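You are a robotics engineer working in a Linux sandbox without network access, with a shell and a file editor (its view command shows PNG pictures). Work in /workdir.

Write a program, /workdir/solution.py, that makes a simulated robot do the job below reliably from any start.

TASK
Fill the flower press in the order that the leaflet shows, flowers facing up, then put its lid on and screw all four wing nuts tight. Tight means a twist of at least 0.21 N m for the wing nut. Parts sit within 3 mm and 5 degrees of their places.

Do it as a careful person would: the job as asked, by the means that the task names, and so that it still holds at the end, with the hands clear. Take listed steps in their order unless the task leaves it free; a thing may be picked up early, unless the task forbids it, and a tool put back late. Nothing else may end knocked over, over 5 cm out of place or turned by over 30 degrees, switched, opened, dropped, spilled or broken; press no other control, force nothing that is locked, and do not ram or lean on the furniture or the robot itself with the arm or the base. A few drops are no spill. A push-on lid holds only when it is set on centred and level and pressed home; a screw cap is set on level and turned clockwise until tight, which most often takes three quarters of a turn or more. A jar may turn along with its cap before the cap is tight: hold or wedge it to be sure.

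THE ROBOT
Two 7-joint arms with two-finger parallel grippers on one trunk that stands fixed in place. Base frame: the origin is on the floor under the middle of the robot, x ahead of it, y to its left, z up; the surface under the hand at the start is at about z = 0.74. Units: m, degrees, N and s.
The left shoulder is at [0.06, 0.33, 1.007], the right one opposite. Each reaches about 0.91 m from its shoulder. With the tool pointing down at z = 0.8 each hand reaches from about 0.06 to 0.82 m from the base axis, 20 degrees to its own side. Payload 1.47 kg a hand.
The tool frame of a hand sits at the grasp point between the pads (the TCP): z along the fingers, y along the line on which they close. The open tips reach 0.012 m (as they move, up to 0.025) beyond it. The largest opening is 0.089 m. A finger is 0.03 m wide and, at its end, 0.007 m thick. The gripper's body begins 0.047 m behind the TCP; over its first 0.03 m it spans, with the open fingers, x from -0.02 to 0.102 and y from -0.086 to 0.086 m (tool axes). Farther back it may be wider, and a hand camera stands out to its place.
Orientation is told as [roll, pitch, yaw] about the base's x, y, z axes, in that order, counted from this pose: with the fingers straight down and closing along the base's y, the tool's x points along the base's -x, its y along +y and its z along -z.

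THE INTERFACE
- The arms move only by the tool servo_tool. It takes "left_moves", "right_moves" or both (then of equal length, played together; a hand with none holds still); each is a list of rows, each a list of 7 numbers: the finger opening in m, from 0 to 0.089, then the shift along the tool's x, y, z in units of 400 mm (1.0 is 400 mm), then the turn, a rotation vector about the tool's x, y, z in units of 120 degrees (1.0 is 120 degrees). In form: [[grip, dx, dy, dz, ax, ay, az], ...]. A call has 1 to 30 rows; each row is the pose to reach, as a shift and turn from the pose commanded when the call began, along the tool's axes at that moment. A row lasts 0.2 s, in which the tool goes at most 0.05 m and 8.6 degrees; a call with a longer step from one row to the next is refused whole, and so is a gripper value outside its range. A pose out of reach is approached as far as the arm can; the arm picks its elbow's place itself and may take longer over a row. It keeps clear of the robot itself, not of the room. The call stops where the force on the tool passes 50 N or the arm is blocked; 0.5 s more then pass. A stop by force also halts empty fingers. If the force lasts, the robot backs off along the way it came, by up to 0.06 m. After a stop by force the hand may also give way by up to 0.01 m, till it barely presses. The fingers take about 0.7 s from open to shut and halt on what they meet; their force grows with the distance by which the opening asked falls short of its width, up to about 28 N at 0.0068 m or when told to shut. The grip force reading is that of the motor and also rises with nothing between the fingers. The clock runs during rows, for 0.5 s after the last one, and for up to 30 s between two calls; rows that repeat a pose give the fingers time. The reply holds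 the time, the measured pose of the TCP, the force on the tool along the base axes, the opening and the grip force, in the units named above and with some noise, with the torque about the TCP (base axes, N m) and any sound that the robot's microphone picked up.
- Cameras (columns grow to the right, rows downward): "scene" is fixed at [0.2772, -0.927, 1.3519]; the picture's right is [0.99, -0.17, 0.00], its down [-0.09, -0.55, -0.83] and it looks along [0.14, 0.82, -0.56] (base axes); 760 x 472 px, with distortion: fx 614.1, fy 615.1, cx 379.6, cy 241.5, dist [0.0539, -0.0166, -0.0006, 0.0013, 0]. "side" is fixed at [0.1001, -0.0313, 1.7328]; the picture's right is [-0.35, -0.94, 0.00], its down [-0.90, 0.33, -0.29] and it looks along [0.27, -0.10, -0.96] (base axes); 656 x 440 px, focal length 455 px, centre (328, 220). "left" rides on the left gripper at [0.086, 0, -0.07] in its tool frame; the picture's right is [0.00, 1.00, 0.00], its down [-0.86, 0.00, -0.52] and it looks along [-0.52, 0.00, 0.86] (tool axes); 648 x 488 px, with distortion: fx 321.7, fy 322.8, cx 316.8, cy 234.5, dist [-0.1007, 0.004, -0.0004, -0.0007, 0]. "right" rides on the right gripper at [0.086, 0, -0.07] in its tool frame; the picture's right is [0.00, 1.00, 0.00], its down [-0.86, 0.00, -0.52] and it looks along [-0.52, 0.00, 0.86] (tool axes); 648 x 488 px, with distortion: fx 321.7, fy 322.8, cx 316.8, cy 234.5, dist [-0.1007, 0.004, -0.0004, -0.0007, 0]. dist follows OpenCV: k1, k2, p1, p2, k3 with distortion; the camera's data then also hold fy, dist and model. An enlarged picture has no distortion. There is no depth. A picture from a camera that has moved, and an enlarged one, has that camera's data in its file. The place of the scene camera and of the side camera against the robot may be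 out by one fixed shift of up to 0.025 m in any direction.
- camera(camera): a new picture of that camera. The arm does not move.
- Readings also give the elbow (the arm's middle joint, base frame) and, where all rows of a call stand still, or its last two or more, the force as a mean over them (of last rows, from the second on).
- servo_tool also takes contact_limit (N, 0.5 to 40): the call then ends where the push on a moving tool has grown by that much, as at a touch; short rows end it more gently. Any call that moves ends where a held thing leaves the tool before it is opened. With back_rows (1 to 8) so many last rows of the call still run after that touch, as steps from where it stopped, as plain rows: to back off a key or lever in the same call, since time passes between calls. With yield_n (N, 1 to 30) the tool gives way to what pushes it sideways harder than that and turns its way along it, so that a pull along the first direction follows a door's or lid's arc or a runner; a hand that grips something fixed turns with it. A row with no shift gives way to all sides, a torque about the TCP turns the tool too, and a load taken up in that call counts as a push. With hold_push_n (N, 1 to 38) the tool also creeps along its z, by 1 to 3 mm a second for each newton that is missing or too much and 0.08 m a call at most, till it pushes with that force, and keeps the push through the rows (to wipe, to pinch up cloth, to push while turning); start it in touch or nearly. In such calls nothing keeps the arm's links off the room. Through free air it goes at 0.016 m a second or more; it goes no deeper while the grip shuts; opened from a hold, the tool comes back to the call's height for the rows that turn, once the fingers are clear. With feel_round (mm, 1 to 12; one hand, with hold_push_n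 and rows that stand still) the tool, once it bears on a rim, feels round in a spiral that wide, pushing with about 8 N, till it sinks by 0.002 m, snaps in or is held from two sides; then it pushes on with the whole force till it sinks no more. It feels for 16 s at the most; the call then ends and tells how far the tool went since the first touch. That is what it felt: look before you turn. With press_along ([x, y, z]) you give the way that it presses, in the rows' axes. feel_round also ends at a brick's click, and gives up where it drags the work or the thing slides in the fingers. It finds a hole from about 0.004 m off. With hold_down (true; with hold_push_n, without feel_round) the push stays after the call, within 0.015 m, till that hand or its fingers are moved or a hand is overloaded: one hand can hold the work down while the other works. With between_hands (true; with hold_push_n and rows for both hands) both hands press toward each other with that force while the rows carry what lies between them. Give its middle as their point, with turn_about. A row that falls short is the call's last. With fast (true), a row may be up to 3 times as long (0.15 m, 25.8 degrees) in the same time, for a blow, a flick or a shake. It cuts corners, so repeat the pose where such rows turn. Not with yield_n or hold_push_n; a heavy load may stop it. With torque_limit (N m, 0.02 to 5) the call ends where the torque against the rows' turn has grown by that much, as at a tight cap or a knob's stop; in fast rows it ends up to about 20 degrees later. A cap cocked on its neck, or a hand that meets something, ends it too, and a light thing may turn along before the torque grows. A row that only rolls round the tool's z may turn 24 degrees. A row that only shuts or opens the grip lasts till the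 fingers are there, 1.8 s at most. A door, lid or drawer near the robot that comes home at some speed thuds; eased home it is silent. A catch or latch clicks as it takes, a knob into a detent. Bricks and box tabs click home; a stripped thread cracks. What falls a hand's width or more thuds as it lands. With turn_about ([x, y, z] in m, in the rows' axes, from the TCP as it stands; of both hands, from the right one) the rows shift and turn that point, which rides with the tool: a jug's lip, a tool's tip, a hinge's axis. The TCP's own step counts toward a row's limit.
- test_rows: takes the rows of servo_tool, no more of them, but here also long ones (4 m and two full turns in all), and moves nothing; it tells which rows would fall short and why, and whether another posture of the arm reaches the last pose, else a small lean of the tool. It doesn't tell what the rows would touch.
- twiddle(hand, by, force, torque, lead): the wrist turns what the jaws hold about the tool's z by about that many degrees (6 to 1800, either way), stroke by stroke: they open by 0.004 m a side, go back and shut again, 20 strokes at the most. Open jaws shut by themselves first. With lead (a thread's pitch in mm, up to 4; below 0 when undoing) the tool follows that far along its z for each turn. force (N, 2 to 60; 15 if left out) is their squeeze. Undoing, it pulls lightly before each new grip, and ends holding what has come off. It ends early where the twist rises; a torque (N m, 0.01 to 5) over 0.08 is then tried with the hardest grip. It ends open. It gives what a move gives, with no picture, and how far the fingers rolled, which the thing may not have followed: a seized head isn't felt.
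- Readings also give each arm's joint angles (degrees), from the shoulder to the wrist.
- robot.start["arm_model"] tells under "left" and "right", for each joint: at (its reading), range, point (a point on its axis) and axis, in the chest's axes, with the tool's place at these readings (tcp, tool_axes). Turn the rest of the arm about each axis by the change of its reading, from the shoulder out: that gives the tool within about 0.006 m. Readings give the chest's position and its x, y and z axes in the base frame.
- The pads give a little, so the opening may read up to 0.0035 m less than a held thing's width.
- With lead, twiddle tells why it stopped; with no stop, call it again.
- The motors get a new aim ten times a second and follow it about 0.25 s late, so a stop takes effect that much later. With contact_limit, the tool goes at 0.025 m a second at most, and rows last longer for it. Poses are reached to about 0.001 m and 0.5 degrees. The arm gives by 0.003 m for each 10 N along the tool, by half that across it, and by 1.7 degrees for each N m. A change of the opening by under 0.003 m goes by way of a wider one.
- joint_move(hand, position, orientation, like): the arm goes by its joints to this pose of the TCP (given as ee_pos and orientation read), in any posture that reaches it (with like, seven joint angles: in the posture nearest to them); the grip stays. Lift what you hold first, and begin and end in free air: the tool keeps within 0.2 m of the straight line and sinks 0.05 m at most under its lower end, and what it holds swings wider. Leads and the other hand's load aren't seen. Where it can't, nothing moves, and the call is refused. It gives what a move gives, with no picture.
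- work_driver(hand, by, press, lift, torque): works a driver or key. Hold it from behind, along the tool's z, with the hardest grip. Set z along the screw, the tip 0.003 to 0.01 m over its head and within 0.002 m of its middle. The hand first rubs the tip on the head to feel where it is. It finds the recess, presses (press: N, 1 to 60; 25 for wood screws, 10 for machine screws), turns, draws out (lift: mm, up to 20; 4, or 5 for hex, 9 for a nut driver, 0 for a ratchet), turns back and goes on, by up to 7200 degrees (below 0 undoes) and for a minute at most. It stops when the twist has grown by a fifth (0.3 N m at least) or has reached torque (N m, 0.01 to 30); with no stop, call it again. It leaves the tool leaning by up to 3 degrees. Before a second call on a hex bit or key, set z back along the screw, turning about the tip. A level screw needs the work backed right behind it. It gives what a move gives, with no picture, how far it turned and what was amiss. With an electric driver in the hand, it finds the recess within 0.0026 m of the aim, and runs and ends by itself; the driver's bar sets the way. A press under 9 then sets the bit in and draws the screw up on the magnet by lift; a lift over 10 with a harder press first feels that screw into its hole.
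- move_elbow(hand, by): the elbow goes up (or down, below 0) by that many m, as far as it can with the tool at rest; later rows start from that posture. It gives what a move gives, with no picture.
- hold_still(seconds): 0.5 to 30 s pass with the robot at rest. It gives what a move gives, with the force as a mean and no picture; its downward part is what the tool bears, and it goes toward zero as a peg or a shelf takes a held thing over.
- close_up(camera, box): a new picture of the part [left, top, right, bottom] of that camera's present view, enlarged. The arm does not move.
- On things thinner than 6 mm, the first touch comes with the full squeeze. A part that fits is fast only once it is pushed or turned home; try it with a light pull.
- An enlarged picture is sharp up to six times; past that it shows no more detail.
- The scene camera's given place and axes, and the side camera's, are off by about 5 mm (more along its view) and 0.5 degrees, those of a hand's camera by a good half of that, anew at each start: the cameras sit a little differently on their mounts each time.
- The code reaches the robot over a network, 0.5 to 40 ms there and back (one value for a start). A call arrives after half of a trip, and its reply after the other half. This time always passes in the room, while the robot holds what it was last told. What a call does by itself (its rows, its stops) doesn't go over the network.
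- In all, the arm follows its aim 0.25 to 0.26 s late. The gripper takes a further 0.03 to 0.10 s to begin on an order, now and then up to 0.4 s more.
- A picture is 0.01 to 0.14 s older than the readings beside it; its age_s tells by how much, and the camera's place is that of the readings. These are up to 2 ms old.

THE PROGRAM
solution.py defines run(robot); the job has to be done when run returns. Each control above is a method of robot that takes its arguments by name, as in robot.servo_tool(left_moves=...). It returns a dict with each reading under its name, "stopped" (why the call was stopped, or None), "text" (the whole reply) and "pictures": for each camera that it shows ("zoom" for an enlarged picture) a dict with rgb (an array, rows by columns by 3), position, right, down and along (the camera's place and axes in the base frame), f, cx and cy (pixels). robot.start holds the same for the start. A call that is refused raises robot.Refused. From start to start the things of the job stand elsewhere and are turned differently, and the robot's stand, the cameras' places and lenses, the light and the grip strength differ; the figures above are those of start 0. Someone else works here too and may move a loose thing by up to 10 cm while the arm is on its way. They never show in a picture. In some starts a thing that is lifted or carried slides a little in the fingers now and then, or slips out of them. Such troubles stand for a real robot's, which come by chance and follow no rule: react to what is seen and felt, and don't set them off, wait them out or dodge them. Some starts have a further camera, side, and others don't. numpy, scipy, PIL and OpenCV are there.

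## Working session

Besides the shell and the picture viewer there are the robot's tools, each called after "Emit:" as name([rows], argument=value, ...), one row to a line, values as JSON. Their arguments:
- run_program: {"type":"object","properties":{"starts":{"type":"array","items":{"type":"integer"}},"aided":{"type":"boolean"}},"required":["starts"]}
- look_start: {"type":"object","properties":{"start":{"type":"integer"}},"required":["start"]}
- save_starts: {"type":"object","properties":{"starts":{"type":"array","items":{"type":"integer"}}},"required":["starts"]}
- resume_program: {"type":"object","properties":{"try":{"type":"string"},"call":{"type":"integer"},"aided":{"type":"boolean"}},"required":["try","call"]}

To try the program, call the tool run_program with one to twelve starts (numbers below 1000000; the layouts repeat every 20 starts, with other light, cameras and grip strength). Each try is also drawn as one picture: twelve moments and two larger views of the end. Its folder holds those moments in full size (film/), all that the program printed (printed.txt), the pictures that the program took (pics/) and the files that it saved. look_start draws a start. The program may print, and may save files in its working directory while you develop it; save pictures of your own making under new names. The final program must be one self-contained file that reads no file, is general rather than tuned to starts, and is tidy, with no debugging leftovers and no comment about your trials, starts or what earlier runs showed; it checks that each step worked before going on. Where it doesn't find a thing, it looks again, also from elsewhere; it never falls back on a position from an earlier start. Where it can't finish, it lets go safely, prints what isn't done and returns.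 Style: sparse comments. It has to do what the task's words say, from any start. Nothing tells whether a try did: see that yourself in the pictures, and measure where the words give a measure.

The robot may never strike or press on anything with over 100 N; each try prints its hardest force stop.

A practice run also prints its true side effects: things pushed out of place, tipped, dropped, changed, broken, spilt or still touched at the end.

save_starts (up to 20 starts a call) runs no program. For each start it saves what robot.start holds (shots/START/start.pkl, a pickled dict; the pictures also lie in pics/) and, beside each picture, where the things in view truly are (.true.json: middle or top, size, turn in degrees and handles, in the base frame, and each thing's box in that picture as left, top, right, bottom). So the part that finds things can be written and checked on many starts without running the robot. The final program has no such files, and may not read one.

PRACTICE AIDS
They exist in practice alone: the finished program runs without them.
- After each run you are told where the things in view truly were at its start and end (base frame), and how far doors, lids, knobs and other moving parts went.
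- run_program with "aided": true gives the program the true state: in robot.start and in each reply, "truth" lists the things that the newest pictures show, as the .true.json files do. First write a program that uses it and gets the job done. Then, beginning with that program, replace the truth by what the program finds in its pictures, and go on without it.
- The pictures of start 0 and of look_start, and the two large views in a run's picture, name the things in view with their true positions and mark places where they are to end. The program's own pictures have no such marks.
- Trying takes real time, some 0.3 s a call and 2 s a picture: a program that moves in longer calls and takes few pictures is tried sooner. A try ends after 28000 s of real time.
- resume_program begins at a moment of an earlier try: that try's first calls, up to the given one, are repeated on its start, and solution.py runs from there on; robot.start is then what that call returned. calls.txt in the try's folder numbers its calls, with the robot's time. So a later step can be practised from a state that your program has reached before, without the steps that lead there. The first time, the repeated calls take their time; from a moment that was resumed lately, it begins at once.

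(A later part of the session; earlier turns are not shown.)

```bash
cd /workdir && cat src/b_vision.py
```

```text
def outline(corners, z=0.0, piece=0.01, closed=True):
    """A counter-clockwise outline as short pieces: both ends and a point 1 m out from the middle."""
    points = [vec(x, y, z) for x, y in corners]
    pieces = []
    for a, b in zip(points, points[1:] + points[:1] * closed):
        marks = np.linspace(a, b, max(1, round(np.linalg.norm(b - a) / piece)) + 1)
        pieces += [(p, q, (p + q) / 2 + unit(np.cross(b - a, Z))) for p, q in zip(marks, marks[1:])]
    return np.array(pieces)


def all_round(shape):
    return np.concatenate([shape @ rot(Z, 90 * k).T for k in range(4)])


def circle(x, y, radius, count=8):
    return [(x + radius * np.cos(a), y + radius * np.sin(a)) for a in np.arange(count) * 2 * np.pi / count]


def split(shape):
    middle = shape[:, :2].mean(1)
    return middle, shape[:, 2] - middle


FLAT = SHEET_HALF - CHAMFER
SHEET = all_round(outline([(SHEET_HALF, -FLAT), (SHEET_HALF, FLAT), (FLAT, SHEET_HALF)], closed=False))
STANDING = Pose((0, 0, SHEET_HALF), rot(Y, -90))
SIDES = all_round(outline([(PLATE_HALF, -0.035), (PLATE_HALF, 0.035)], closed=False))
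STOPS = all_round(outline([(0.074, 0.045), (0.074, 0.074), (0.045, 0.074)], closed=False))
RIM = all_round(outline([(PLATE_HALF, -0.06), (PLATE_HALF, 0.06)], closed=False))
HOLES = all_round(outline(circle(BOLT_AT, BOLT_AT, 0.0044)[::-1]))
BAR = outline([(0.009, -0.055), (0.009, 0.055), (-0.009, 0.055), (-0.009, -0.055)], 0.016)
FLOWERS = {"pansy": vec(0, -1, 1), "fern": vec(-1, 1, 0), "marigold": vec(1, 0, -1)}
FLOWER_CELLS = (0, 0), (44, -104), (44, 0)


def warmth(rgb):
    return (rgb[..., 0] - rgb[..., 2]) / (rgb[..., 0] + rgb[..., 2] + 20)


def wood_edge(inner, outer):
    return np.clip((warmth(inner) - warmth(outer)) / 0.3, -1, 1)


def dark_edge(inner, outer):
    return (inner[..., 0] - outer[..., 0]) / (inner[..., 0] + outer[..., 0] + 20)


def any_edge(inner, outer):
    change = np.linalg.norm(inner - outer, axis=-1) / (np.linalg.norm(inner + outer, axis=-1) + 40)
    return change / (change + 0.03)


def scan(view, pose, shape, spread, step, edge, count=1):
    """The best (score, pose) pairs on a grid of shifts and turns, by the contrast across an outline."""
    middle, normal = split(shape)
    probes = np.stack([middle - 0.8 * step * normal, middle + 0.8 * step * normal])
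    xs, ys, turns = (np.linspace(-s, s, 2 * int(np.ceil(s / d)) + 1)
                     for s, d in zip(spread, (step, step, np.degrees(step / 0.06))))
    scores = np.zeros((len(xs), len(ys), len(turns)))
    for (i, x), (k, turn) in itertools.product(enumerate(xs), enumerate(turns)):
        points = (pose.slid(x, 0, turn) @ probes)[:, None] + ys[:, None, None] * pose.R[:, 1]
        inner, outer = map(view.sample, view.project(points))
        scores[i, :, k] = np.nan_to_num(edge(inner, outer)).mean(1)
    found = []
    for _ in range(count):
        i, j, k = np.unravel_index(scores.argmax(), scores.shape)
        found.append((scores[i, j, k], pose.slid(xs[i], ys[j], turns[k])))
        scores[np.hypot(xs[:, None] - xs[i], ys - ys[j]) < 0.04] = -1
    return found


def trace(view, shape, reach):
    """Where the sharpest edge crosses each piece: which pieces have one, its pixel, its normal in m per pixel."""
    middle, ends = split(shape)[0], view.project(shape[:, :2])
    tangent = ends[:, 1] - ends[:, 0]
    side = tangent[:, ::-1] * (1, -1) / np.linalg.norm(tangent, axis=1, keepdims=True)
    scale = np.linalg.norm(middle - view.camera.p, axis=1, keepdims=True) / view.focal[0]
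    across = np.linspace(-1, 1, 41) * np.maximum(reach / scale, 5)
    strips = np.linspace(ends[:, 0], ends[:, 1], 9)[1:-1, :, None] + across[..., None] * side[:, None]
    slope = np.linalg.norm(np.gradient(np.mean([view.sample(s) for s in strips], 0), axis=1), axis=-1)
    slope = ndimage.gaussian_filter1d(np.nan_to_num(slope), 1.5, axis=1)
    peak = slope.argmax(1)
    near = np.abs(np.arange(41) - peak[:, None]) <= 6
    weight = np.maximum(slope - 0.7 * slope.max(1, keepdims=True), 0) * near + 1e-9
    seen = (peak > 2) & (peak < 38) & (slope.max(1) > 1.5 * np.median(slope, 1)) & (slope.min(1) > 0)
    spot = ends.mean(1) + side * ((weight * across).sum(1) / weight.sum(1))[:, None]
    return seen, spot[seen], (side * scale)[seen]


def refine(view, pose, shape, reach):
    """The pose that lays an outline, slightly grown or shrunk, on the picture's edges; the share that agrees."""
    for width in (reach, 0.6 * reach):
        seen, pixels, normals = trace(view, pose @ shape, width)
        if seen.sum() < 8:
            return pose, 0.0
        middle, outward = split(shape[seen])

        def misses(d):
            points = pose.slid(d[0] / 1000, d[1] / 1000, d[2]) @ (middle + outward * d[3] / 1000)
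            return np.append(1000 * ((view.project(points) - pixels) * normals).sum(1), 0.3 * d[3])

        fit = least_squares(misses, least_squares(misses, np.zeros(4), loss="soft_l1", f_scale=0.3).x,
                            loss="cauchy", f_scale=0.2)
        pose = pose.slid(fit.x[0] / 1000, fit.x[1] / 1000, fit.x[2])
    return pose, (np.abs(fit.fun[:-1]) < 1500 * np.linalg.norm(normals, axis=1)).sum() / len(shape)


def locate(view, guess, shape, shift, turn, step=0.001, edge=any_edge):
    pose = scan(view, guess, shape, (shift, shift, turn), step, edge)[0][1]
    return refine(view, pose, shape, 0.001 + step)


def find_base(view):
    """The pose of the top of the press's base, known by the stops at its corners."""
    area = Pose((0.52, -0.05, TABLE + BOARD + PLATE))
    shape = np.concatenate([SIDES, STOPS])
    rough = [pose for _, pose in scan(view, area, shape[::2], (0.25, 0.4, 45), 0.005, wood_edge, 4)]
    score, pose = max((scan(view, pose, shape, (0.006, 0.006, 5), 0.002, wood_edge)[0] for pose in rough),
                      key=lambda found: found[0])
    return pose if score > 0.3 else None


def far_sides(view, base):
    """The top edges of the base that stand against the board in this view."""
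    middle, normal = split(SIDES)
    return SIDES[((base.inverse() @ view.camera.p - middle) * normal).sum(1) < 0]


def calibrate(views, base, height_doubt):
    """The error of a hand camera's mount and the pose of the base, from views of the base."""
    def unpack(d):
        mount = Pose(d[:3] / 1000, Rotation.from_rotvec(d[3:6], degrees=True).as_matrix())
        return mount, base.slid(d[6] / 1000, d[7] / 1000, d[8], d[9] / 1000), vec(1 + d[10] / 66, 1 + d[10] / 66, 1)

    def misses(d):
        mount, pose, size = unpack(d)
        parts = [((view.project(pose @ (middle * size), view.given @ mount) - pixels) * normals).sum(1)
                 for view, (middle, pixels, normals) in zip(views, edges)]
        miss = 1000 * np.concatenate(parts)
        doubt = d / (2, 2, 3, 0.2, 0.2, 0.2, 20, 20, 20, height_doubt, 0.3)
        return np.concatenate([miss / (1 + (miss / outlier) ** 2) ** 0.4, 0.25 * doubt])

    shape = np.concatenate([SIDES, STOPS])
    poses = [scan(view, base, shape, (0.014, 0.014, 4), 0.001, wood_edge)[0][1] for view in views]
    d = np.zeros(11)
    for reach, outlier in ((0.003, 3.0), (0.0015, 0.4)):
        edges = []
        for view, pose in zip(views, poses):
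            sides = far_sides(view, pose)
            seen, pixels, normals = trace(view, pose @ sides, reach)
            edges.append((split(sides)[0][seen], pixels, normals))
        fit = least_squares(misses, d)
        d = fit.x
        mount, pose, _ = unpack(d)
        poses = [pose] * len(views)
        for view in views:
            view.camera = view.given @ mount
    if (np.abs(fit.fun[:-11]) < 0.3).sum() < 12 * len(views):
        raise Trouble("the base of the press is not seen clearly")
    return mount, pose


def read_leaflet(view, base):
    """The flowers in the order of the leaflet's steps."""
    slant = base @ Pose((0.29, 0, 0.116), rot(Y, -54) @ rot(Z, 180))
    page = np.nan_to_num(view.flat(slant, (0.19, 0.33), 0.002)[0])
    blooms = {}
    for name, tint in FLOWERS.items():
        colour = cv2.GaussianBlur((page @ tint).astype(np.float32), (0, 0), 2.5)
        around = np.max([ndimage.shift(colour, step, order=1, mode="nearest") for step in circle(0, 0, 11)[1:]], 0)
        blooms[name] = ndimage.maximum_filter(colour - around, 21) / max((colour - around).max(), 8)

    def match(order):
        cells = [ndimage.shift(blooms[name], np.negative(cell), order=0) for name, cell in zip(order, FLOWER_CELLS)]
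        return np.min(cells, 0).max()

    *_, second, best = sorted(itertools.permutations(FLOWERS), key=match)
    return best if match(best) > max(0.5, 1.3 * match(second)) else None


def kind_of(view, sheet):
    """"card" or the name of the flower on a sheet's upper face."""
    face, _ = view.flat(sheet, (0.05, 0.05), 0.002)
    middle, border = face[8:-8, 8:-8].reshape(-1, 3), face[10:-10, [0, 1, -2, -1]].reshape(-1, 3)
    paper = np.nanmedian(border, 0)
    if warmth(paper) > 0.27:
        return "card"
    tinted = np.nan_to_num(middle / paper)
    tinted /= tinted.sum(1, keepdims=True) + 0.3
    shares = {name: np.mean(tinted @ tint > 0.1) for name, tint in FLOWERS.items()}
    shares["marigold"] = np.mean((tinted @ FLOWERS["marigold"] > 0.15) & (tinted @ FLOWERS["fern"] < -0.05))
    name = max(shares, key=lambda name: shares[name] * (0.5 if name == "fern" else 1))
    return name if shares[name] > 0.06 else None


def find_sheets(view, area, spread):
    """The sheets that stand on edge in this area of the board: (kind, pose of the sheet)."""
    shape, sheets = STANDING @ SHEET, []
    for score, rough in scan(view, area, shape, spread, 0.003, any_edge, 6):
        foot, agreed = locate(view, rough, shape[shape[:, 0, 2] > 0.035], 0.004, 4)
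        kind = kind_of(view, foot @ STANDING) if score > 0.6 and agreed > 0.7 else None
        if kind and all(np.linalg.norm((foot @ STANDING).p - other.p) > 0.04 for _, other in sheets):
            sheets.append((kind, foot @ STANDING))
    return sheets


def find_lid(view, area, spread, base):
    """The pose of the lid's top, its y along the bar."""
    for score, rough in scan(view, area, RIM[::2], (*spread, 45), 0.005, wood_edge, 3):
        if score > 0.7 and np.linalg.norm(rough.p - base.p) > 0.1:
            lid = scan(view, rough, RIM, (0.008, 0.008, 6), 0.0015, wood_edge)[0][1]
            lid = refine(view, lid, RIM, 0.0025)[0]
            ways = [lid.slid(0, 0, turn) for turn in (0, 90)]
            return max(ways, key=lambda way: scan(view, way, BAR, (0.002, 0.002, 0), 0.001, any_edge)[0][0])
    return None


WING = vec((6, 1), (14, 8), (15, 10), (15, 14.8), (13.7, 16.6), (10.4, 17), (8, 15.5), (5.3, 8)) / 1000
NUT = [np.array([(x, y, z) for x, y in circle(0, 0, 0.0063, 16) for z in (0, 0.0076)]),
       *(np.array([(side * u, y, v) for u, v in WING for y in (-0.0014, 0.0014)]) for side in (1, -1))]
NUT_MIDDLE = vec(0, 0, 0.008)


def brass(view):
    warm = np.clip((warmth(view.rgb) - 0.2) / 0.14, 0, 1)
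    glint = view.rgb[..., 0] > max(240, np.median(view.rgb[..., 0]) + 50)
    return cv2.resize(np.maximum(warm, glint), None, fx=0.5, fy=0.5, interpolation=cv2.INTER_AREA)


def silhouette(view, parts, size):
    image = np.zeros(size, np.uint8)
    for part in parts:
        pixels = np.clip((view.project(part) - 0.5) * 8, -1e5, 1e5).astype(np.int32)
        cv2.fillConvexPoly(image, cv2.convexHull(pixels), 255, cv2.LINE_AA, 4)
    return image.astype(np.float32) / 255


def nut_match(views, masks, pose):
    """From 0 to 1, how well the brass in the pictures fills a nut's shape and ends at its border."""
    total = 0.0
    for view, mask in zip(views, masks):
        inside = silhouette(view, [pose @ part for part in NUT], mask.shape)
        border = cv2.dilate(inside, np.ones((13, 13))) - inside
        total += (inside * mask).sum() / (inside.sum() + (border * mask).sum() + 1)
    return total / len(views)


def fit_nut(views, middle):
    """The pose of a nut (origin under the hub, x along the wings) that lies near this point, and the match."""
    def pose_of(d):
        R = rot(Z, 5 * d[3]) @ rot(X, 5 * d[4]) @ rot(Y, 5 * d[5])
        return Pose(middle + d[:3] / 1000 - R @ NUT_MIDDLE, R)

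    def improve(d, size, rounds):
        corners = d + size * np.vstack([np.zeros(6), np.eye(6)])
        fit = minimize(lambda d: -nut_match(views, masks, pose_of(d)), d, method="Nelder-Mead",
                       options={"initial_simplex": corners, "maxfev": rounds, "xatol": 0.05})
        return fit.fun, fit.x

    masks = [brass(view) for view in views]
    results = []
    for tilt, span in ((0, 180), (105, 360)):
        guesses = [vec(0, 0, z, yaw / 5, tilt / 5, 0) for yaw in range(0, span, 10) for z in (-4, 4)]
        guesses.sort(key=lambda d: -nut_match(views, masks, pose_of(d)))
        results += [improve(d, 2.5, 250) for d in guesses[:2]]
    cost, d = improve(min(results, key=lambda result: result[0])[1], 0.8, 400)
    return pose_of(d), -cost


def blobs(view, plane, half, step=0.001):
    """The patches of wood or brass on a plane, each as the points that it covers."""
    image, points = view.flat(plane, half, step)
    warm = cv2.morphologyEx((warmth(image) > 0.27).astype(np.uint8), cv2.MORPH_CLOSE, np.ones((4, 4)))
    labels, _ = ndimage.label(ndimage.binary_fill_holes(warm), np.ones((3, 3)))
    return [points[box][labels[box] == k + 1] for k, box in enumerate(ndimage.find_objects(labels))]
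```

```bash
cd /workdir && cat src/c_job.py
```

```text
def hand_points(opening):
    """Points on the outside of a gripper, in its tool frame."""
    w = opening / 2
    layers = [(-0.015, 0.015, w, TIP), (-0.015, 0.015, w + FINGER, TIP), (-0.015, 0.015, w + 0.0135, 0.0145),
              (-0.015, 0.015, w + 0.018, -0.01), (-0.02, 0.02, 0.053 + 0.75 * w, -0.039), (-0.042, 0.042, 0.052, -0.06),
              (-0.04, 0.112, 0.03, -0.07), (-0.063, 0.112, 0.035, -0.09), (-0.06, 0.06, 0.06, -WRIST)]
    return np.array([(x, side * y, z) for back, front, y, z in layers for x in np.linspace(back, front, 7)
                     for side in (1, -1)])


def pinched(tool, thing, axis):
    """The pose of a thing in the hand, once the fingers have centred it and turned this axis of it to theirs."""
    held = tool.inverse() @ thing
    across = held.R @ axis
    return Pose(held.p * (1, 0, 1), swing(across, np.sign(across[1]) * Y) @ held.R)


def leaning(tool, toward, degrees):
    """A tool pose tipped about its finger tips, so that the wrist moves this way."""
    R = rot(np.cross(Z, toward), degrees) @ tool.R
    return Pose(tool @ (TIP * Z) - TIP * R[:, 2], R)


def tilt(pose):
    return np.degrees(np.arccos(np.clip(pose.R[2, 2], -1, 1)))


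def retry(step, *arguments, tries=3):
    for left in reversed(range(tries)):
        try:
            return step(*arguments)
        except Trouble:
            if not left:
                raise


class Job:
    def __init__(self, robot):
        self.robot = robot
        self.arms = self.right, self.left = Arm(robot, "right"), Arm(robot, "left")
        self.base = None
        self.stack = 0.0
        self.fetcher = {"card": self.left}
        self.spots, self.clutter = [], None
        self.grips = {}

    def other(self, arm):
        return self.left if arm is self.right else self.right

    def nearest(self, point):
        return min(self.arms, key=lambda arm: np.linalg.norm(point - arm.shoulder))

    def use(self, arm):
        self.other(arm).park()
        return arm

    def find_press(self):
        for arm in self.arms:
            arm.wake()
        for arm, x, y in (self.right, 0.33, -0.15), (self.right, 0.45, -0.05), (self.left, 0.38, 0.15):
            self.base = find_base(self.use(arm).look(vec(x + 0.17, y, TABLE), vec(x, y, 1.19), roll=30))
            if self.base:
                return
        raise Trouble("the press was not found")

    def gauge(self, arm):
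        """Calibrate a hand's camera on the base of the press, whose height is found by touch."""
        self.use(arm)
        centre, s = self.base.p, arm.side
        eyes = (-0.17, 0.03 * s, 0.27), (-0.02, 0.12 * s, 0.29), (0, 0, 0.26), (-0.03, -0.08 * s, 0.34)
        views = [arm.look(centre, centre + eye, 0.1, roll) for eye, roll in zip(eyes, (30, 110, 190, 260))]
        base = calibrate(views, self.base, 5)[1]
        arm.travel(Pose(base @ vec(-0.03, 0.03 * s, TIP + 0.008), down(180)), 0.9, opening=0)
        if not arm.touch(0.018):
            raise Trouble("the base of the press was not felt")
        arm.press(3)
        base.p[2] = arm.pose.p[2] - TIP
        arm.move(arm.aim + 0.1 * Z)
        arm.correction, arm.base = calibrate(views, base, 0.2)
        self.base = arm.base

    def read_order(self):
        arm, centre = self.use(self.right), self.base.p
        for eye in (-0.08, 0, 0.36), (-0.05, -0.08, 0.32), (-0.14, 0.06, 0.4):
            order = read_leaflet(arm.look(centre + (0.29, 0, 0.12), centre + eye, roll=30), arm.base)
            if order:
                return [kind for flower in order for kind in ("card", flower)]
        raise Trouble("the leaflet could not be read")

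    def overhead(self, arm):
        """A picture of the press from straight above, by which its place is brought up to date."""
        view = self.use(arm).look(arm.base.p, arm.base.p + 0.27 * Z, 0.085)
        base, agreed = refine(view, arm.base, SIDES, 0.0025)
        if agreed > 0.6:
            shift = arm.base.inverse() @ base
            for each in self.arms:
                each.base = each.base @ shift
        return view

    # The sheets

    def find_sheet(self, kind, count):
        """The arm on whose side this kind of sheet stands, and the pose of the farthest of them."""
        first = self.fetcher.get(kind, self.right)
        for arm in first, self.other(first):
            area, sheets = self.use(arm).base.slid(0, 0.26 * arm.side, z=-PLATE), []
            for eye in (-0.22, 0, 0.37), (-0.17, 0.06 * arm.side, 0.37), (-0.26, -0.04 * arm.side, 0.35):
                view = arm.look(area @ vec(-0.04, 0, 0.06), area @ vec(*eye), 0.19, roll=45)
                found = [pose for name, pose in find_sheets(view, area, (0.16, 0.15, 0)) if name == kind]
                sheets = max(sheets, found, key=len)
                if len(sheets) >= count:
                    break
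            if sheets:
                self.fetcher[kind] = arm
                return arm, max(sheets, key=lambda pose: pose.p[0])
        raise Trouble(f"no {kind} stands in a holder")

    def take_sheet(self, kind, count):
        """Pinch a standing sheet by its outer edge and lift it; the arm, and the sheet's pose in the hand."""
        arm, sheet = self.find_sheet(kind, count)
        s = arm.side
        slant = 22 if arm.base.p[1] * s > 0 else 8
        R = sheet.R @ rot(Z, -s * slant) @ np.array([X, s * Z, -s * Y]).T
        grasp = Pose(sheet @ vec(0, s * (SHEET_HALF - 0.012), 0) - TIP * R[:, 2], R)
        arm.fly(Pose(grasp.p * (1, 1, 0) + HIGH * Z, R), (-35, 20, 10, 115, 50, 100, -142))
        arm.move(grasp + 0.075 * Z, opening=0.026)
        arm.move(grasp, step=0.005, rest=1, contact_limit=6)
        if not 0.0005 < arm.grip(0) < 0.005:
            arm.grip(0.026)
            raise Trouble("the sheet is not between the fingers")
        held = pinched(arm.pose, sheet, Z)
        arm.move(arm.aim + 0.03 * Z, step=0.01)
        arm.move(arm.aim + 0.12 * Z)
        return arm, held

    def see_in_hand(self, arm, held, thickness):
        watcher = self.other(arm)
        frame = watcher.base @ arm.base.inverse() @ arm.pose
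        face = (frame @ held).slid(0, 0, z=thickness / 2)
        for eye in (-0.05, -0.14 * arm.side, 0.25), (-0.12, -0.1 * arm.side, 0.24):
            seen, agreed = locate(watcher.look(face.p, face.p + eye, 0.1, roll=60), face, SHEET, 0.012, 10)
            if agreed > 0.6:
                return frame.inverse() @ seen.slid(0, 0, z=-thickness / 2)
        raise Trouble("the sheet is not seen in the hand")

    def lay_sheet(self, arm, held, thickness):
        """Set the sheet's far edge down between the bolts, then lower the near edge on one finger."""
        s = arm.side
        hinge = arm.base.slid(0, -s * (SHEET_HALF - 0.001), z=self.stack)
        tilted = hinge @ Pose(R=rot(X, 25 * s)) @ Pose((0, s * SHEET_HALF, thickness / 2))
        clear = s * 0.007 * Y
        hover = (tilted + clear + 0.04 * Z) @ held.inverse()
        arm.move(hover + 0.1 * Z, hover)
        tool = tilted @ self.see_in_hand(arm, held, thickness).inverse()
        arm.move(tool + clear + 0.04 * Z)
        arm.move(tool + clear + 0.005 * Z, step=0.005, contact_limit=4)
        arm.move(tool + 0.003 * Z, step=0.003)
        arm.move(tool, step=0.002)
        self.lower_edge(arm, hinge, thickness)
        arm.move(arm.aim + s * 0.01 * Y, step=0.002)
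        arm.move(arm.aim + vec(0, s * 0.01, 0.03), step=0.015)
        arm.move(arm.aim + 0.12 * Z)

    def lower_edge(self, arm, hinge, thickness):
        s, start = arm.side, arm.aim.R
        pointing = hinge.R @ rot(X, 50 * s) @ (-s * Y)
        turn = turn_of(start.T @ np.array([hinge.R[:, 0], np.cross(pointing, hinge.R[:, 0]), pointing]).T)
        last = np.degrees(max(0.011 - self.stack, 0.005) / (2 * SHEET_HALF))
        lower, steps = -np.sign(start[2, 1]), []
        for k in np.linspace(0, 1, 13)[1:]:
            R = start @ rot(turn, min(1, 1.5 * k) * np.linalg.norm(turn))
            edge = hinge @ (rot(X, s * (25 + (last - 25) * k)) @ vec(0, 2 * s * SHEET_HALF, 0))
            opening = thickness + (0.018 - thickness) * min(1, 2 * k)
            tip = edge + unit(R[:, 2] * (0, 1, 1)) * (0.012 - 0.008 * k)
            steps.append((Pose(tip - R @ vec(0, lower * opening / 2, TIP), R), opening))
        arm.play(steps)

    def see_top(self, arm, kind):
        """The pose of the top sheet against its place."""
        view = self.overhead(arm)
        place = arm.base.slid(0, 0, z=self.stack)
        sheet, agreed = locate(view, place, SHEET, 0.006, 6, 0.0005)
        if agreed < 0.35 or kind_of(view, sheet) != kind:
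            raise Trouble(f"the {kind} does not lie face up in the press")
        return place.inverse() @ sheet

    def nudge(self, edge, proud):
        """Push the top sheet back to this edge of its place (y outward) with the back of an opening finger."""
        arm = self.use(self.nearest(self.base.p))
        edge = arm.base @ edge
        pushes = []
        for flip in 0, 180:
            R = edge.R @ rot(X, 18) @ down(flip)
            inward = edge.R @ rot(X, 18) @ -Y
            pushes.append(Pose(edge.p - inward * (proud + 0.003 + FINGER) - TIP * R[:, 2], R))
        tool = max(pushes, key=lambda push: (arm.reaches(push), push.R[:, 0] @ (edge.p - arm.shoulder)))
        arm.travel(tool + 0.01 * Z, 0.93, opening=0)
        arm.settle(tool, 0.001, step=0.004)
        arm.grip(2 * ((edge.p - arm.pose @ (TIP * Z)) @ inward - FINGER))
        arm.grip(0)
        arm.move(arm.aim + 0.02 * Z, step=0.007)

    def square_up(self, arm, kind, thickness):
        sides = [Pose((0, 0, self.stack - thickness + 0.0006), rot(Z, 90 * k)) for k in range(4)]
        edges = [(side.slid(along, SHEET_HALF), 0.02 * abs(along)) for side in sides for along in (0, -0.025, 0.025)]
        for pushes_left in reversed(range(5)):
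            off = self.see_top(arm, kind)
            proud, edge = max((((off @ edge.p - edge.p) @ edge.R[:, 1] - handicap, edge) for edge, handicap in edges),
                              key=lambda pair: pair[0])
            if proud < 0.0014 or not pushes_left:
                break
            self.nudge(edge, proud)
        if np.linalg.norm(off.p) > 0.003 or abs(off.yaw) > 5:
            raise Trouble(f"the {kind} lies off its place")

    def add_sheet(self, kind, count):
        thickness = CARD if kind == "card" else BLOTTER
        arm, held = retry(self.take_sheet, kind, count)
        self.lay_sheet(arm, held, thickness)
        self.stack += thickness
        self.square_up(self.other(arm), kind, thickness)

    # The lid

    def overviews(self, back=0.05):
        for arm in self.left, self.right:
            area = arm.base.slid(-0.04, 0.23 * arm.side)
            yield arm, area, self.use(arm).look(area.p, area @ vec(0.04 - back, 0, 0.4))

    def find_lid(self):
        for back in 0.05, 0.15:
            for arm, area, view in self.overviews(back):
                lid = find_lid(view, area, (0.22, 0.26), arm.base)
                if lid:
                    return lid
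        raise Trouble("the lid was not found")

    def lid_plan(self, lid):
        """An arm, and a pose of its hand on the lid that reaches both the lid and the press."""
        for lean, arm, flip in itertools.product((0, 8, -8, 15, -15, 22, -22), self.arms, (90, -90)):
            grip = leaning(Pose((0, 0, TIP + 0.003 + 0.015 * np.sin(np.radians(abs(lean)))), down(flip)), Y, lean)
            for place in (arm.base.slid(0, 0, turn, self.stack + PLATE) for turn in (0, 180)):
                if arm.reaches((lid + 0.05 * Z) @ grip) and arm.reaches((place + 0.04 * Z) @ grip):
                    return arm, grip, place
        raise Trouble("the lid is out of reach")

    def take_lid(self):
        rough = self.find_lid()
        arm = self.use(self.lid_plan(rough)[0])
        area = Pose(vec(*rough.p[:2], arm.base.p[2]), arm.base.R)
        lid = find_lid(arm.look(area.p, area.p + 0.27 * Z, 0.11), area, (0.02, 0.02), arm.base)
        if not lid:
            raise Trouble("the lid is no longer where it was")
        arm, grip, place = self.lid_plan(lid)
        self.use(arm).travel(lid @ grip + 0.035 * Z, 0.93, opening=0.045)
        arm.move(lid @ grip, step=0.005, rest=1, contact_limit=6)
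        if not 0.013 < arm.grip(0) < 0.02:
            arm.grip(0.045)
            raise Trouble("the lid's bar is not between the fingers")
        held = pinched(arm.pose, lid, X)
        arm.move(arm.aim + 0.02 * Z, step=0.008)
        return arm, held, place

    def lower_lid(self, arm, held, place):
        over = (place + (BOLT_HEIGHT - self.stack + 0.003) * Z) @ held.inverse()
        arm.settle(over)
        arm.touch(BOLT_HEIGHT - self.stack + 0.006, 5, 0.002)
        if (arm.pose @ held).p[2] > place.p[2] + 0.003:
            raise Trouble("the lid does not go over the bolts")

    def add_lid(self):
        arm, held, place = retry(self.take_lid)
        arm.travel((place + 0.035 * Z) @ held.inverse(), 0.87)
        self.lower_lid(arm, held, place)
        arm.grip(0.045)
        arm.move(arm.aim + 0.08 * Z)

    # The nuts

    def survey(self, back):
        """Note where nuts may be, and all that else stands on the board."""
        self.spots, clutter = [], []
        for arm, area, view in self.overviews(back):
            for patch in blobs(view, area.slid(0, 0, z=-0.003), (0.2, 0.3)):
                x, y, _ = self.base.inverse() @ patch.mean(0)
                if y * arm.side > -0.03 and len(patch) > 30:
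                    clutter.append(patch[::5, :2])
                    if 110 < len(patch) < 650 and max(abs(x), abs(y)) > 0.078 and np.ptp(patch, axis=0).max() < 0.04:
                        self.spots.append(patch.mean(0))
        self.clutter = np.concatenate(clutter)

    def fits(self, arm, tool, opening, nut):
        """Whether the hand reaches this pose without touching anything but the nut."""
        points = tool @ hand_points(opening)
        x, y, z = (arm.base.inverse() @ points).T
        others = self.clutter[np.linalg.norm(self.clutter - (nut @ NUT_MIDDLE)[:2], axis=1) > 0.02]
        ground = np.max([np.where((abs(x + 0.01) < 0.151) & (abs(y) < 0.401), -PLATE, -PLATE - BOARD),
                         np.where(KDTree(others).query(points[:, :2])[0] < 0.002, 0.004, -1),
                         np.where(np.maximum(abs(x), abs(y)) < 0.07, 0.042, -1),
                         (x - 0.155) * 1.38 - PLATE - BOARD], 0)
        return arm.reaches(tool) and arm.reaches(tool + 0.05 * Z) and (z > ground).all()

    def see_nut(self, arm, spot):
        toward = unit((arm.shoulder - spot) * (1, 1, 0))
        views = [self.use(arm).look(spot, spot + 0.26 * Z, 0.04)]
        views.append(arm.look(spot, spot + 0.22 * Z + 0.14 * rot(Z, 60 * arm.side) @ toward, 0.035))
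        nut, match = fit_nut(views, spot)
        if match < 0.62:
            raise Trouble("no nut is seen where one was expected")
        if tilt(nut) < 6:
            nut = Pose(nut @ NUT_MIDDLE - NUT_MIDDLE, rot(Z, nut.yaw))
            ground = arm.base.p[2] - PLATE - vec(0, BOARD)
            nut.p[2] = min(ground, key=lambda z: abs(z - nut.p[2]))
        return nut

    def free_spots(self, nut):
        grid = [self.base @ vec(x, y, -PLATE) for x in np.arange(-0.13, 0.1, 0.02) for y in np.arange(-0.36, 0.37, 0.02)]
        others = self.clutter[np.linalg.norm(self.clutter - (nut @ NUT_MIDDLE)[:2], axis=1) > 0.02]
        room = KDTree(others).query(np.array(grid)[:, :2])[0]
        away = np.linalg.norm((grid - self.driver.shoulder)[:, :2], axis=1)
        return sorted(np.array(grid)[(room > 0.04) & (away > 0.42) & (away < 0.64)], key=lambda p: np.linalg.norm(p - nut.p))

    def nut_moves(self, nut, relocate):
        """Ways to take a nut, the best first: (arm, tool pose, opening, poses to put it down in or None)."""
        driver, arms = self.driver, sorted(self.arms, key=lambda arm: np.linalg.norm(nut.p - arm.shoulder))
        if tilt(nut) < 45:
            grasps = [nut @ Pose((0, 0, TIP + 0.0095), down(flip + off)) for off in (0, 16, -16) for flip in (0, 180)]
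            for tool in grasps * (not relocate):
                yield driver, tool, 0.018, None
            places = [Pose(spot, rot(Z, heading(spot - driver.shoulder) + turn))
                      for spot in self.free_spots(nut) for turn in (90, -90, 45, -135, 135, -45)]
            for lean, arm, tool in itertools.product((0, 8, 14, 20, 26), arms, grasps):
                yield arm, leaning(tool + 0.001 * Z, arm.shoulder - nut.p, lean), 0.018, places
            return
        wings = unit(nut.R[:, 2] * (1, 1, 0))
        level = Pose(nut @ vec(0, 0, 0.0124), rot(Z, heading(wings)))
        turned = swing(nut.R[:, 2], wings) @ nut.R
        if tilt(nut) < 100 and wings @ unit((driver.shoulder - nut.p) * (1, 1, 0)) > 0.8:
            R = rot(Y, 50) @ DOWN
            tool = level @ Pose(-R @ vec(-0.0115, 0, TIP - 0.0035), R)
            standing = level.R @ rot(Y, -68) @ level.R.T @ turned
            floor = nut.p[2] - 0.0063
            yield driver, tool, 0.046, [Pose(vec(*level.p[:2], floor + 0.0028), standing)]
        places = [Pose(spot + 0.0068 * Z, rot(Z, heading(driver.shoulder - spot) - heading(wings)) @ turned)
                  for spot in self.free_spots(nut)]
        for arm, shift, flip in itertools.product(arms, (0.01, 0, -0.01), (0, 180)):
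            yield arm, level @ Pose((shift, 0, TIP - 0.0025), down(flip)), 0.046, places

    def nut_plan(self, nut, relocate):
        for arm, tool, opening, places in self.nut_moves(nut, relocate):
            if self.fits(arm, tool, opening, nut):
                if places is None:
                    return arm, tool, opening, None
                held = pinched(tool, nut, Y if tilt(nut) < 45 else X)
                for place in places:
                    if self.fits(arm, place @ held.inverse() + 0.001 * Z, opening, nut):
                        return arm, tool, opening, place
        raise Trouble("a nut lies where no hand can take it")

    def take_nut(self):
        """Bring a nut upright into the driving hand, by way of a free spot if need be; its pose in the hand."""
        for back in 0.05, 0.14, -0.03:
            if not self.spots:
                self.survey(back)
        if not self.spots:
            raise Trouble("no further nut was found")
        spot = self.spots.pop()
        for _ in range(4):
            seer = self.driver if self.driver.reaches(Pose(spot + 0.08 * Z, down(180))) else self.nearest(spot)
            nut = self.see_nut(seer, spot)
            arm, tool, opening, place = self.nut_plan(nut, seer is not self.driver)
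            self.use(arm).travel(tool + 0.02 * Z, 0.9, opening=opening)
            arm.move(tool + 0.003 * Z, step=0.005, contact_limit=6)
            arm.settle(tool, 0.001, 3, step=0.003)
            if not 0.001 < arm.grip(0) < 0.005 + 0.028 * (tilt(nut) > 45):
                arm.grip(opening)
                raise Trouble("the nut is not between the fingers")
            held = pinched(arm.pose, nut, Y if tilt(nut) < 45 else X)
            self.clutter = self.clutter[np.linalg.norm(self.clutter - (nut @ NUT_MIDDLE)[:2], axis=1) > 0.02]
            arm.move(arm.aim + 0.02 * Z, step=0.008)
            if place is None:
                return held
            spot = self.put_nut(arm, held, place, opening)
        raise Trouble("the nut could not be stood upright")

    def put_nut(self, arm, held, place, opening):
        tool = place @ held.inverse()
        arm.travel(tool + 0.006 * Z, 0.87)
        arm.touch(0.009, 2)
        arm.grip(opening)
        arm.move(arm.aim + 0.03 * Z, step=0.008)
        return place @ NUT_MIDDLE

    def roll(self, start, degrees, opening, rate=22.5):
        """Steps that turn the hand clockwise; a shut hand follows the thread."""
        lead = PITCH / 360 * (opening == 0)
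        return [(start.slid(0, 0, turn, lead * turn), opening)
                for turn in np.linspace(0, degrees, int(np.ceil(abs(degrees) / rate)) + 1)[1:]]

    def stroke(self, degrees, torque, rate=22.5):
        """Take a new grip on the nut under the hand and turn it; the turn made, and whether the twist was met."""
        arm = self.driver
        steps = [(arm.aim, 0.038)]
        if arm.last_joint * arm.side - degrees < -130:
            steps += self.roll(arm.aim, -180, 0.038)
        steps += [(steps[-1][0], 0)]
        before = steps[-1][0]
        arm.play(steps + self.roll(before, degrees, 0, rate), torque_limit=torque)
        if not 0.001 < arm.width < 0.005:
            raise Trouble("the nut is not between the fingers")
        return (before.yaw - arm.pose.yaw + 20) % 360 - 20, bool(arm.stopped)

    def start_nut(self, held, bolt):
        """Set the held nut on a bolt and turn it until the thread draws it down."""
        arm = self.driver
        R = down(heading(bolt - arm.shoulder) + 180 * arm.side + 140)
        arm.settle(Pose(bolt + 0.003 * Z - R @ held.p, R), 0.0006)
        if not arm.touch(0.008):
            raise Trouble("the nut does not meet the bolt")
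        arm.press(4)
        first = arm.pose.p[2]
        arm.press(4, self.roll(arm.aim, 280, 0, 14), torque_limit=0.15)
        if first - arm.pose.p[2] < 0.0003:
            raise Trouble("the nut does not take the thread")

    def add_nut(self, corner):
        arm = self.driver
        held = retry(self.take_nut, tries=8)
        bolt = arm.base @ vec(*np.multiply(corner, BOLT_AT), BOLT_HEIGHT)
        arm.travel(Pose(bolt + 0.05 * Z, down(heading(bolt - arm.shoulder) + 180 * arm.side + 140)), 0.87)
        self.start_nut(held, bolt)
        for _ in range(8):
            if self.stroke(180, 0.08)[1]:
                break
        self.leave_nut(corner)

    def leave_nut(self, corner):
        arm = self.driver
        self.grips[corner] = arm.pose
        arm.grip(0.02)
        arm.move(arm.aim + 0.035 * Z)

    def tighten(self, corner, torque):
        """Turn a nut until it resists with this twist; how far it turned."""
        arm, total = self.driver, 0.0
        grip = max((self.grips[corner].slid(0, 0, turn) for turn in (0, 180)),
                   key=lambda grip: arm.twist(grip) * arm.reaches(grip))
        arm.move(grip + 0.035 * Z, opening=0.02)
        arm.move(grip, step=0.005, contact_limit=6)
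        for _ in range(14):
            turned, met = self.stroke(110, torque, 6)
            total += turned
            if met:
                self.leave_nut(corner)
                return total
        raise Trouble("a nut does not get tight")

    def do(self):
        self.find_press()
        self.gauge(self.right)
        order = self.read_order()
        self.gauge(self.left)
        self.driver = self.nearest(self.base.p)
        for k, kind in enumerate(order):
            self.add_sheet(kind, order[k:].count(kind))
        self.overhead(self.driver)
        self.add_lid()
        corners = (-1, -1), (1, 1), (1, -1), (-1, 1)
        for corner in corners:
            self.add_nut(corner)
        for torque in 0.06, 0.27, 0.27:
            for corner in corners:
                self.tighten(corner, torque)
        for arm in self.arms:
            arm.park()


def run(robot):
    job = Job(robot)
    try:
        job.do()
    except (Trouble, robot.Refused) as trouble:
        print("Not done:", trouble)
```

```bash
cd /workdir && cat build.sh dev/hooks.py dev/opts.py dev/spy.py show.py mock.py dev/fake.py; ls runs dev
```

```text
#!/bin/bash
cd /workdir
if [ "$1" = final ]; then cat src/a_core.py src/b_vision.py src/c_job.py > solution.py
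else cat src/a_core.py src/b_vision.py src/c_job.py dev/hooks.py dev/opts.py ${1:+dev/$1.py} dev/spy.py > solution.py; fi
python3 -m pyflakes solution.py 2>/dev/null | head; python3 -c "import ast;ast.parse(open('solution.py').read())"


# ---- dev hooks
import pickle, time
np.set_printoptions(precision=4, suppress=True, linewidth=220)
LOG = open('log.txt', 'w')
def log(*a): print(*a, file=LOG, flush=True)
class Spy:
    def __init__(s, robot):
        s.r = robot; s.start = robot.start; s.Refused = robot.Refused; s.n = 0; s.tag = ''; s.meta = []; s.last = robot.start
        s.truth = robot.start.get('truth', [])
    def __getattr__(s, name):
        f = getattr(s.r, name)
        def call(**kw):
            try: r = f(**kw)
            except s.Refused as e:
                log('REFUSED', name, str(e)[:200]); raise
            s.n += 1; s.last = {**s.last, **r}
            ex = [l for l in r['text'].split('\n') if not l.startswith(('time', 'left_', 'right_', 'chest', 'left joints', 'right joints', 'stopped')) and 'times;' not in l and l]
            if name in ('close_up', 'camera'): ex = []
            if r.get('stopped') or ex: log('  #%d t%.0f' % (s.n, s.last['time']), (r.get('stopped') or '')[:60], str(ex)[:250] if ex else '')
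            if r.get('pictures'):
                s.truth = r.get('truth', [])
                for k, p in r['pictures'].items():
                    s.meta.append(dict(n=s.n, tag=s.tag, key=k, cam=kw.get('camera'), pic={a: b for a, b in p.items() if a != 'rgb'}, reply={a: b for a, b in s.last.items() if a not in ('pictures', 'text', 'arm_model')}, fresh='time' in r))
                pickle.dump(s.meta, open('meta.pkl', 'wb'))
            return r
        return call
    def q(s, n): return np.round(s.last[n + '_joint angles']).astype(int)
def things(truth, word): return [t for t in truth if word in t['name']]
QUIET = ('other', 'do', 'nearest', 'use', 'overviews', 'fits', 'free_spots', 'nut_moves', 'roll', 'leave_nut', 'lower_edge', 'lid_plan')
LOUD = ('calibrate', 'fit_nut')
MAIN = None
PEEK = ('lower_lid', 'start_nut', 'leave_nut', 'put_nut')

# ---- dev spy: wraps Job methods for logging
import traceback, functools
_run = run
SP = [None]
def fmt(v):
    if isinstance(v, Pose): return 'P(%.1f,%.1f,%.1f|%s)' % (*v.p * 1000, ','.join('%.1f' % a for a in turn_of(v.R)))
    if isinstance(v, Arm): return v.name
    if isinstance(v, View): return 'view'
    if isinstance(v, (tuple, list)): return '(' + ' '.join(map(fmt, v)) + ')'
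    if isinstance(v, (float, np.floating)): return '%.4g' % v
    return str(v)
def tline(word, origin=None):
    S = SP[0]
    o = np.zeros(3) if origin is None else origin
    return ' | '.join('%s %d,%d,%d y%d t%d' % (t['name'].split()[0][:4] if 'blot' in t['name'] else t['name'].split()[-1][:4], *np.round((vec(*t['centre']) - o) * 1000), t['yaw'], t['tilt']) for t in S.truth if word(t))
def stack():
    S = SP[0]; b = things(S.truth, 'base')
    if b:
        c = vec(*b[0]['centre']); c[2] = 0.757
        log('   TRUTH', b[0]['centre'], b[0]['yaw'], tline(lambda t: np.hypot(*(vec(*t['centre']) - c)[:2]) < 0.09 and 'board' not in t['name'] and 'base' not in t['name'], c))
DEPTH = [0]
def wrapm(cls, name, after=None, tag=True):
    f = getattr(cls, name) if cls else globals()[name]
    @functools.wraps(f)
    def g(*a, **k):
        S = SP[0]; old = S.tag
        if cls and tag: S.tag = name
        DEPTH[0] += 1
        try: r = f(*a, **k)
        except Trouble as e:
            log('TROUBLE in', name, e, 'q', S.q('left'), S.q('right')); raise
        finally: S.tag = old; DEPTH[0] -= 1
        log(' ' * DEPTH[0] + '#%d t%.0f' % (S.n, S.last['time']), name, fmt(a[1:] if cls else ()), '->', fmt(r))
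        if after: after(*a)
        return r
    setattr(cls, name, g) if cls else globals().__setitem__(name, g)
for n in [n for n in vars(Job) if not n.startswith('_') and callable(getattr(Job, n)) and n not in QUIET]:
    wrapm(Job, n, (lambda *a: stack()) if n in ('see_top', 'see_in_hand') else (lambda *a: log('   TRUTH', tline(lambda t: 'nut' in t['name']))) if n == 'see_nut' else (lambda s, *a: log('   spots', np.round(np.array(s.spots)[:, :2] * 1000).astype(int).tolist() if s.spots else [])) if n == 'survey' else None)
def peek(name):
    f = getattr(Job, name)
    def g(s, *a, **k):
        S = SP[0]
        if AIDED[0]:
            old = S.tag; S.tag = 'peek_' + name; arm = a[0] if isinstance(a[0], Arm) else s.driver
            S.camera(camera=arm.name); S.tag = old
            held = [v for v in a if isinstance(v, Pose)]
            if held:
                e = arm.pose @ held[0]; lid = 'lid' in name; p = e @ (vec(0, 0, 0.0035) if lid else NUT_MIDDLE)
                log('   HELD', name, 'yaw %.0f tilt %.0f:' % (e.yaw, tilt(e)), tline(lambda t: ('lid' if lid else 'nut') in t['name'] and np.linalg.norm(t['centre'] - p) < 0.05, p))
            else: stack()
        return f(s, *a, **k)
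    setattr(Job, name, g)
AIDED = [False]
for n in PEEK: peek(n)
_press = Arm.press
def press(s, force, *a, **k):
    z = s.pose.p[2]; f = s.force; _press(s, force, *a, **k); log('     press z %.1f -> %.1f' % (1000 * z, 1000 * s.pose.p[2]), 'xy', s.pose.p[:2], 'F', f, s.force, 'M', s.moment)
Arm.press = press
_stroke = Job.stroke
def stroke(s, *a, **k):
    r = _stroke(s, *a, **k); A = s.driver; log('        at', np.round(A.pose.p * 1000, 1), 'F', A.force, 'Mz', A.moment[2], 'q7', A.last_joint); return r
Job.stroke = stroke
for n in LOUD: wrapm(None, n)
_fly, _settle = Arm.fly, Arm.settle
def fly(s, goal, posture):
    _fly(s, goal, posture); log('     fly', s.name, 't%.0f' % SP[0].last['time'], SP[0].q(s.name), 'err %.1f' % (1000 * np.linalg.norm(s.pose.p - goal.p)))
def settle(s, goal, *a, **k):
    n = SP[0].n; _settle(s, goal, *a, **k); log('     settle', SP[0].n - n, np.round((s.pose.p - goal.p) * 1000, 1), SP[0].q(s.name), 'F', s.force)
Arm.fly, Arm.settle = fly, settle
def run(robot):
    t0 = time.time(); S = SP[0] = Spy(robot); AIDED[0] = 'truth' in robot.start
    try: (MAIN or _run)(S)
    except Exception: log(traceback.format_exc()); print('EXC', traceback.format_exc()[-300:])
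    log('END t%.0f real %.0f calls %d' % (S.last['time'], time.time() - t0, S.n))
import sys; from ds import *
run,tags,cols,scale=sys.argv[1],sys.argv[2].split(','),int(sys.argv[3]),float(sys.argv[4])
M=[m for r in run.split(',') for m in load('runs/'+r) if m['tag'] in tags]
if len(sys.argv)>5: M=eval('M[%s]'%sys.argv[5])
sheet([pic(m)['rgb'] for m in M],'v/a.png',cols,scale,['%s %d'%(m['tag'],m['n']) for m in M])
import pickle,sys,json,glob,numpy as np,os,runpy
from scipy.spatial.transform import Rotation as Rot
D=np.diag([-1.,1,-1])
class Refused(Exception): pass
class Mock:
    Refused=Refused
    def __init__(s,k):
        s.start=pickle.load(open(f'/workdir/shots/{k}/start.pkl','rb')); s.t=0
        th={}
        for f in glob.glob(f'/workdir/shots/{k}/pics/*.true.json'):
            for t in json.load(open(f))['things']: th[(t['name'],tuple(t['centre']))]=t
        s.start['truth']=list(th.values()); s.st={}
        for n in ('left','right'): s.st[n]=[np.array(s.start[n+'_ee_pos']),D.copy(),0.089,s.start[n+'_joint angles'][-1]]
    def reply(s,pics=None):
        r=dict(s.start); r['time']=s.t; r['pictures']=pics or {}; r['text']=''
        for n,(p,R,w,q7) in s.st.items():
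            r[n+'_ee_pos']=p; r[n+'_orientation']=Rot.from_matrix(R@D).as_euler('xyz',degrees=True); r[n+'_width']=max(w,0.0028); r[n+'_joint angles']=[0]*6+[q7]
        return r
    def servo_tool(s,**kw):
        for n in s.st:
            rows=kw.get(n+'_moves')
            if rows:
                assert 1<=len(rows)<=30; p0,R0,_,q7=s.st[n]; p,R=p0,R0; sg=1 if n=='left' else -1
                az=lambda p,R: np.degrees(np.arctan2(*(p-0.247*R[:,2]-[0.06,0.33*sg,0])[1::-1]))
                for r in rows:
                    assert 0<=r[0]<=0.089
                    p1=p0+R0@np.array(r[1:4])*0.4; R1=R0@Rot.from_rotvec(np.radians(r[4:])*120).as_matrix()
                    rv=np.degrees(Rot.from_matrix(R.T@R1).as_rotvec())
                    assert np.linalg.norm(p1-p)<0.0501 and (np.linalg.norm(rv)<8.6 or (np.linalg.norm(rv[:2])<0.01 and abs(rv[2])<24)),(p1-p,rv)
                    q7-=sg*(rv[2]+az(p1,R1)-az(p,R)); p,R=p1,R1; s.t+=0.2
                s.st[n]=[p,R,r[0],q7]
        s.t+=0.5; r=s.reply()
        if kw.get('contact_limit')==3 or 'torque_limit' in kw: r['stopped']='touch'
        return r
    def camera(s,camera):
        p=dict(s.start['pictures'][camera]); P,R=s.st[camera][:2]; p['position']=P+R@[.086,0,-.07]; p['right'],p['down'],p['along']=R[:,1],R@[-.856,0,-.517],R@[-.517,0,.856]
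        return dict(stopped=None,text='',truth=s.start['truth'],pictures={camera:p})
    def close_up(s,camera,box):
        assert 0<=box[0]<box[2]<=648 and 0<=box[1]<box[3]<=488,box
        return dict(stopped=None,text='',truth=s.start['truth'],pictures={'zoom':s.start['pictures'][camera]})
    def joint_move(s,hand,position,orientation,like):
        s.st[hand][:2]=np.array(position),Rot.from_euler('xyz',orientation,degrees=True).as_matrix()@D; s.st[hand][3]=like[-1]; s.t+=3; return s.reply()
    def hold_still(s,seconds): s.t+=seconds; return s.reply()
if __name__=='__main__':
    os.makedirs('/tmp/mock',exist_ok=True); os.chdir('/tmp/mock')
    for k in sys.argv[1:]:
        G={}; exec(compile(open('/workdir/solution.py').read(),'/workdir/solution.py','exec'),G); M=Mock(int(k)); G['M']=M
        exec(open('/workdir/dev/fake.py').read(),G); G['run'](M)
TT=M.start['truth']; _C=vec(*things(TT,'base')[0]['centre']); _C[2]=0.757
find_base=lambda v: Pose(_C)
calibrate=lambda v,b,d: (Pose(),Pose(_C))
read_leaflet=lambda v,b: ('pansy','fern','marigold')
find_sheets=lambda v,a,s: [(t['name'].split()[0].replace('corrugated','card'),Pose(t['centre'],STANDING.R)) for t in TT if t['tilt']>80 and 'nut' not in t['name']]
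locate=lambda v,g,*a: (g,1.0)
kind_of=lambda v,s: 'card'
_kind=[None]; _st=Job.see_top
def _see_top(s,arm,kind): _kind[0]=kind; r=_st(s,arm,kind); _n[0]+=1; return r.slid(0.002*(_n[0]==1),-0.002*(_n[0]==3))
_n=[0]; Job.see_top=_see_top; kind_of=lambda v,s:_kind[0]
refine=lambda v,p,*a:(p,1.0)
_l=things(TT,'lid')[0]; find_lid=lambda *a: Pose((*_l['centre'][:2],.757),rot(Z,_l['yaw']+90))
def _nut(t):
    R=rot(Z,t['yaw'])
    if t['tilt']>45: R=min((R@rot(Z,f)@rot(X,t['tilt']) for f in (0,180)),key=lambda R:R[0,2])
    return Pose(vec(*t['centre'])-R@NUT_MIDDLE,R)
_N=[_nut(t) for t in things(TT,'nut')]
def _disc(p,r): g=np.mgrid[-r:r+1,-r:r+1].reshape(2,-1).T; g=g[np.hypot(*g.T)<=r]; return p+np.c_[g,0*g[:,0]]/1000
_H=[_disc(_C+(x,y,0),r) for x,y,r in [(-.12,.325,22),(-.045,.325,22),(.03,.325,22),(.0345,-.175,22),(-.0405,-.315,22),(-.1155,-.19,22),(0,0,85)]]
_flip=[0]
def blobs(v,plane,*a): return [b for b in [_disc(n@NUT_MIDDLE,8) for n in _N]+_H if (b.mean(0)[1]>=_C[1])==(plane.p[1]>_C[1])]
def fit_nut(v,spot): return min(_N,key=lambda n:np.linalg.norm(n.p-spot)),0.9
_pn=Job.put_nut
def _put(s,arm,held,place,o):
    _N.append(Pose(place.p*(1,1,0)+(0,0,.748),rot(Z,place.yaw)) if tilt(place)<45 else place); return _pn(s,arm,held,place,o)
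Job.put_nut=_put
_g=Arm.grip
def _grip(s,o):
    r=_g(s,o); return 0.017 if o==0 and SP[0].tag=='take_lid' else r
Arm.grip=_grip
_pr=Arm.press
def _press2(s,f,steps=None,**k):
    _pr(s,f,steps,**k)
Arm.press=_press2
dev:
d1.py
e1.py
e2.py
e3.py
e4.py
e5.py
e6.py
e7.py
fake.py
hooks.py
kin.py
lib0.py
lib1.py
model0.py
opts.py
spy.py

runs:
002_start0
003_start0
004_start0
005_start0
005_start21
005_start42
005_start63
006_start0
006_start10
006_start9
007_start0
008_start0
009_start0
010_start0
011_start1
011_start7
011_start8
012_start1
012_start7
012_start8
013_start8
014_start1
014_start12
014_start15
014_start18
014_start19
014_start4
014_start5
014_start6
014_start7
015_start0
016_start0
017_start0
017_start1
017_start8
```

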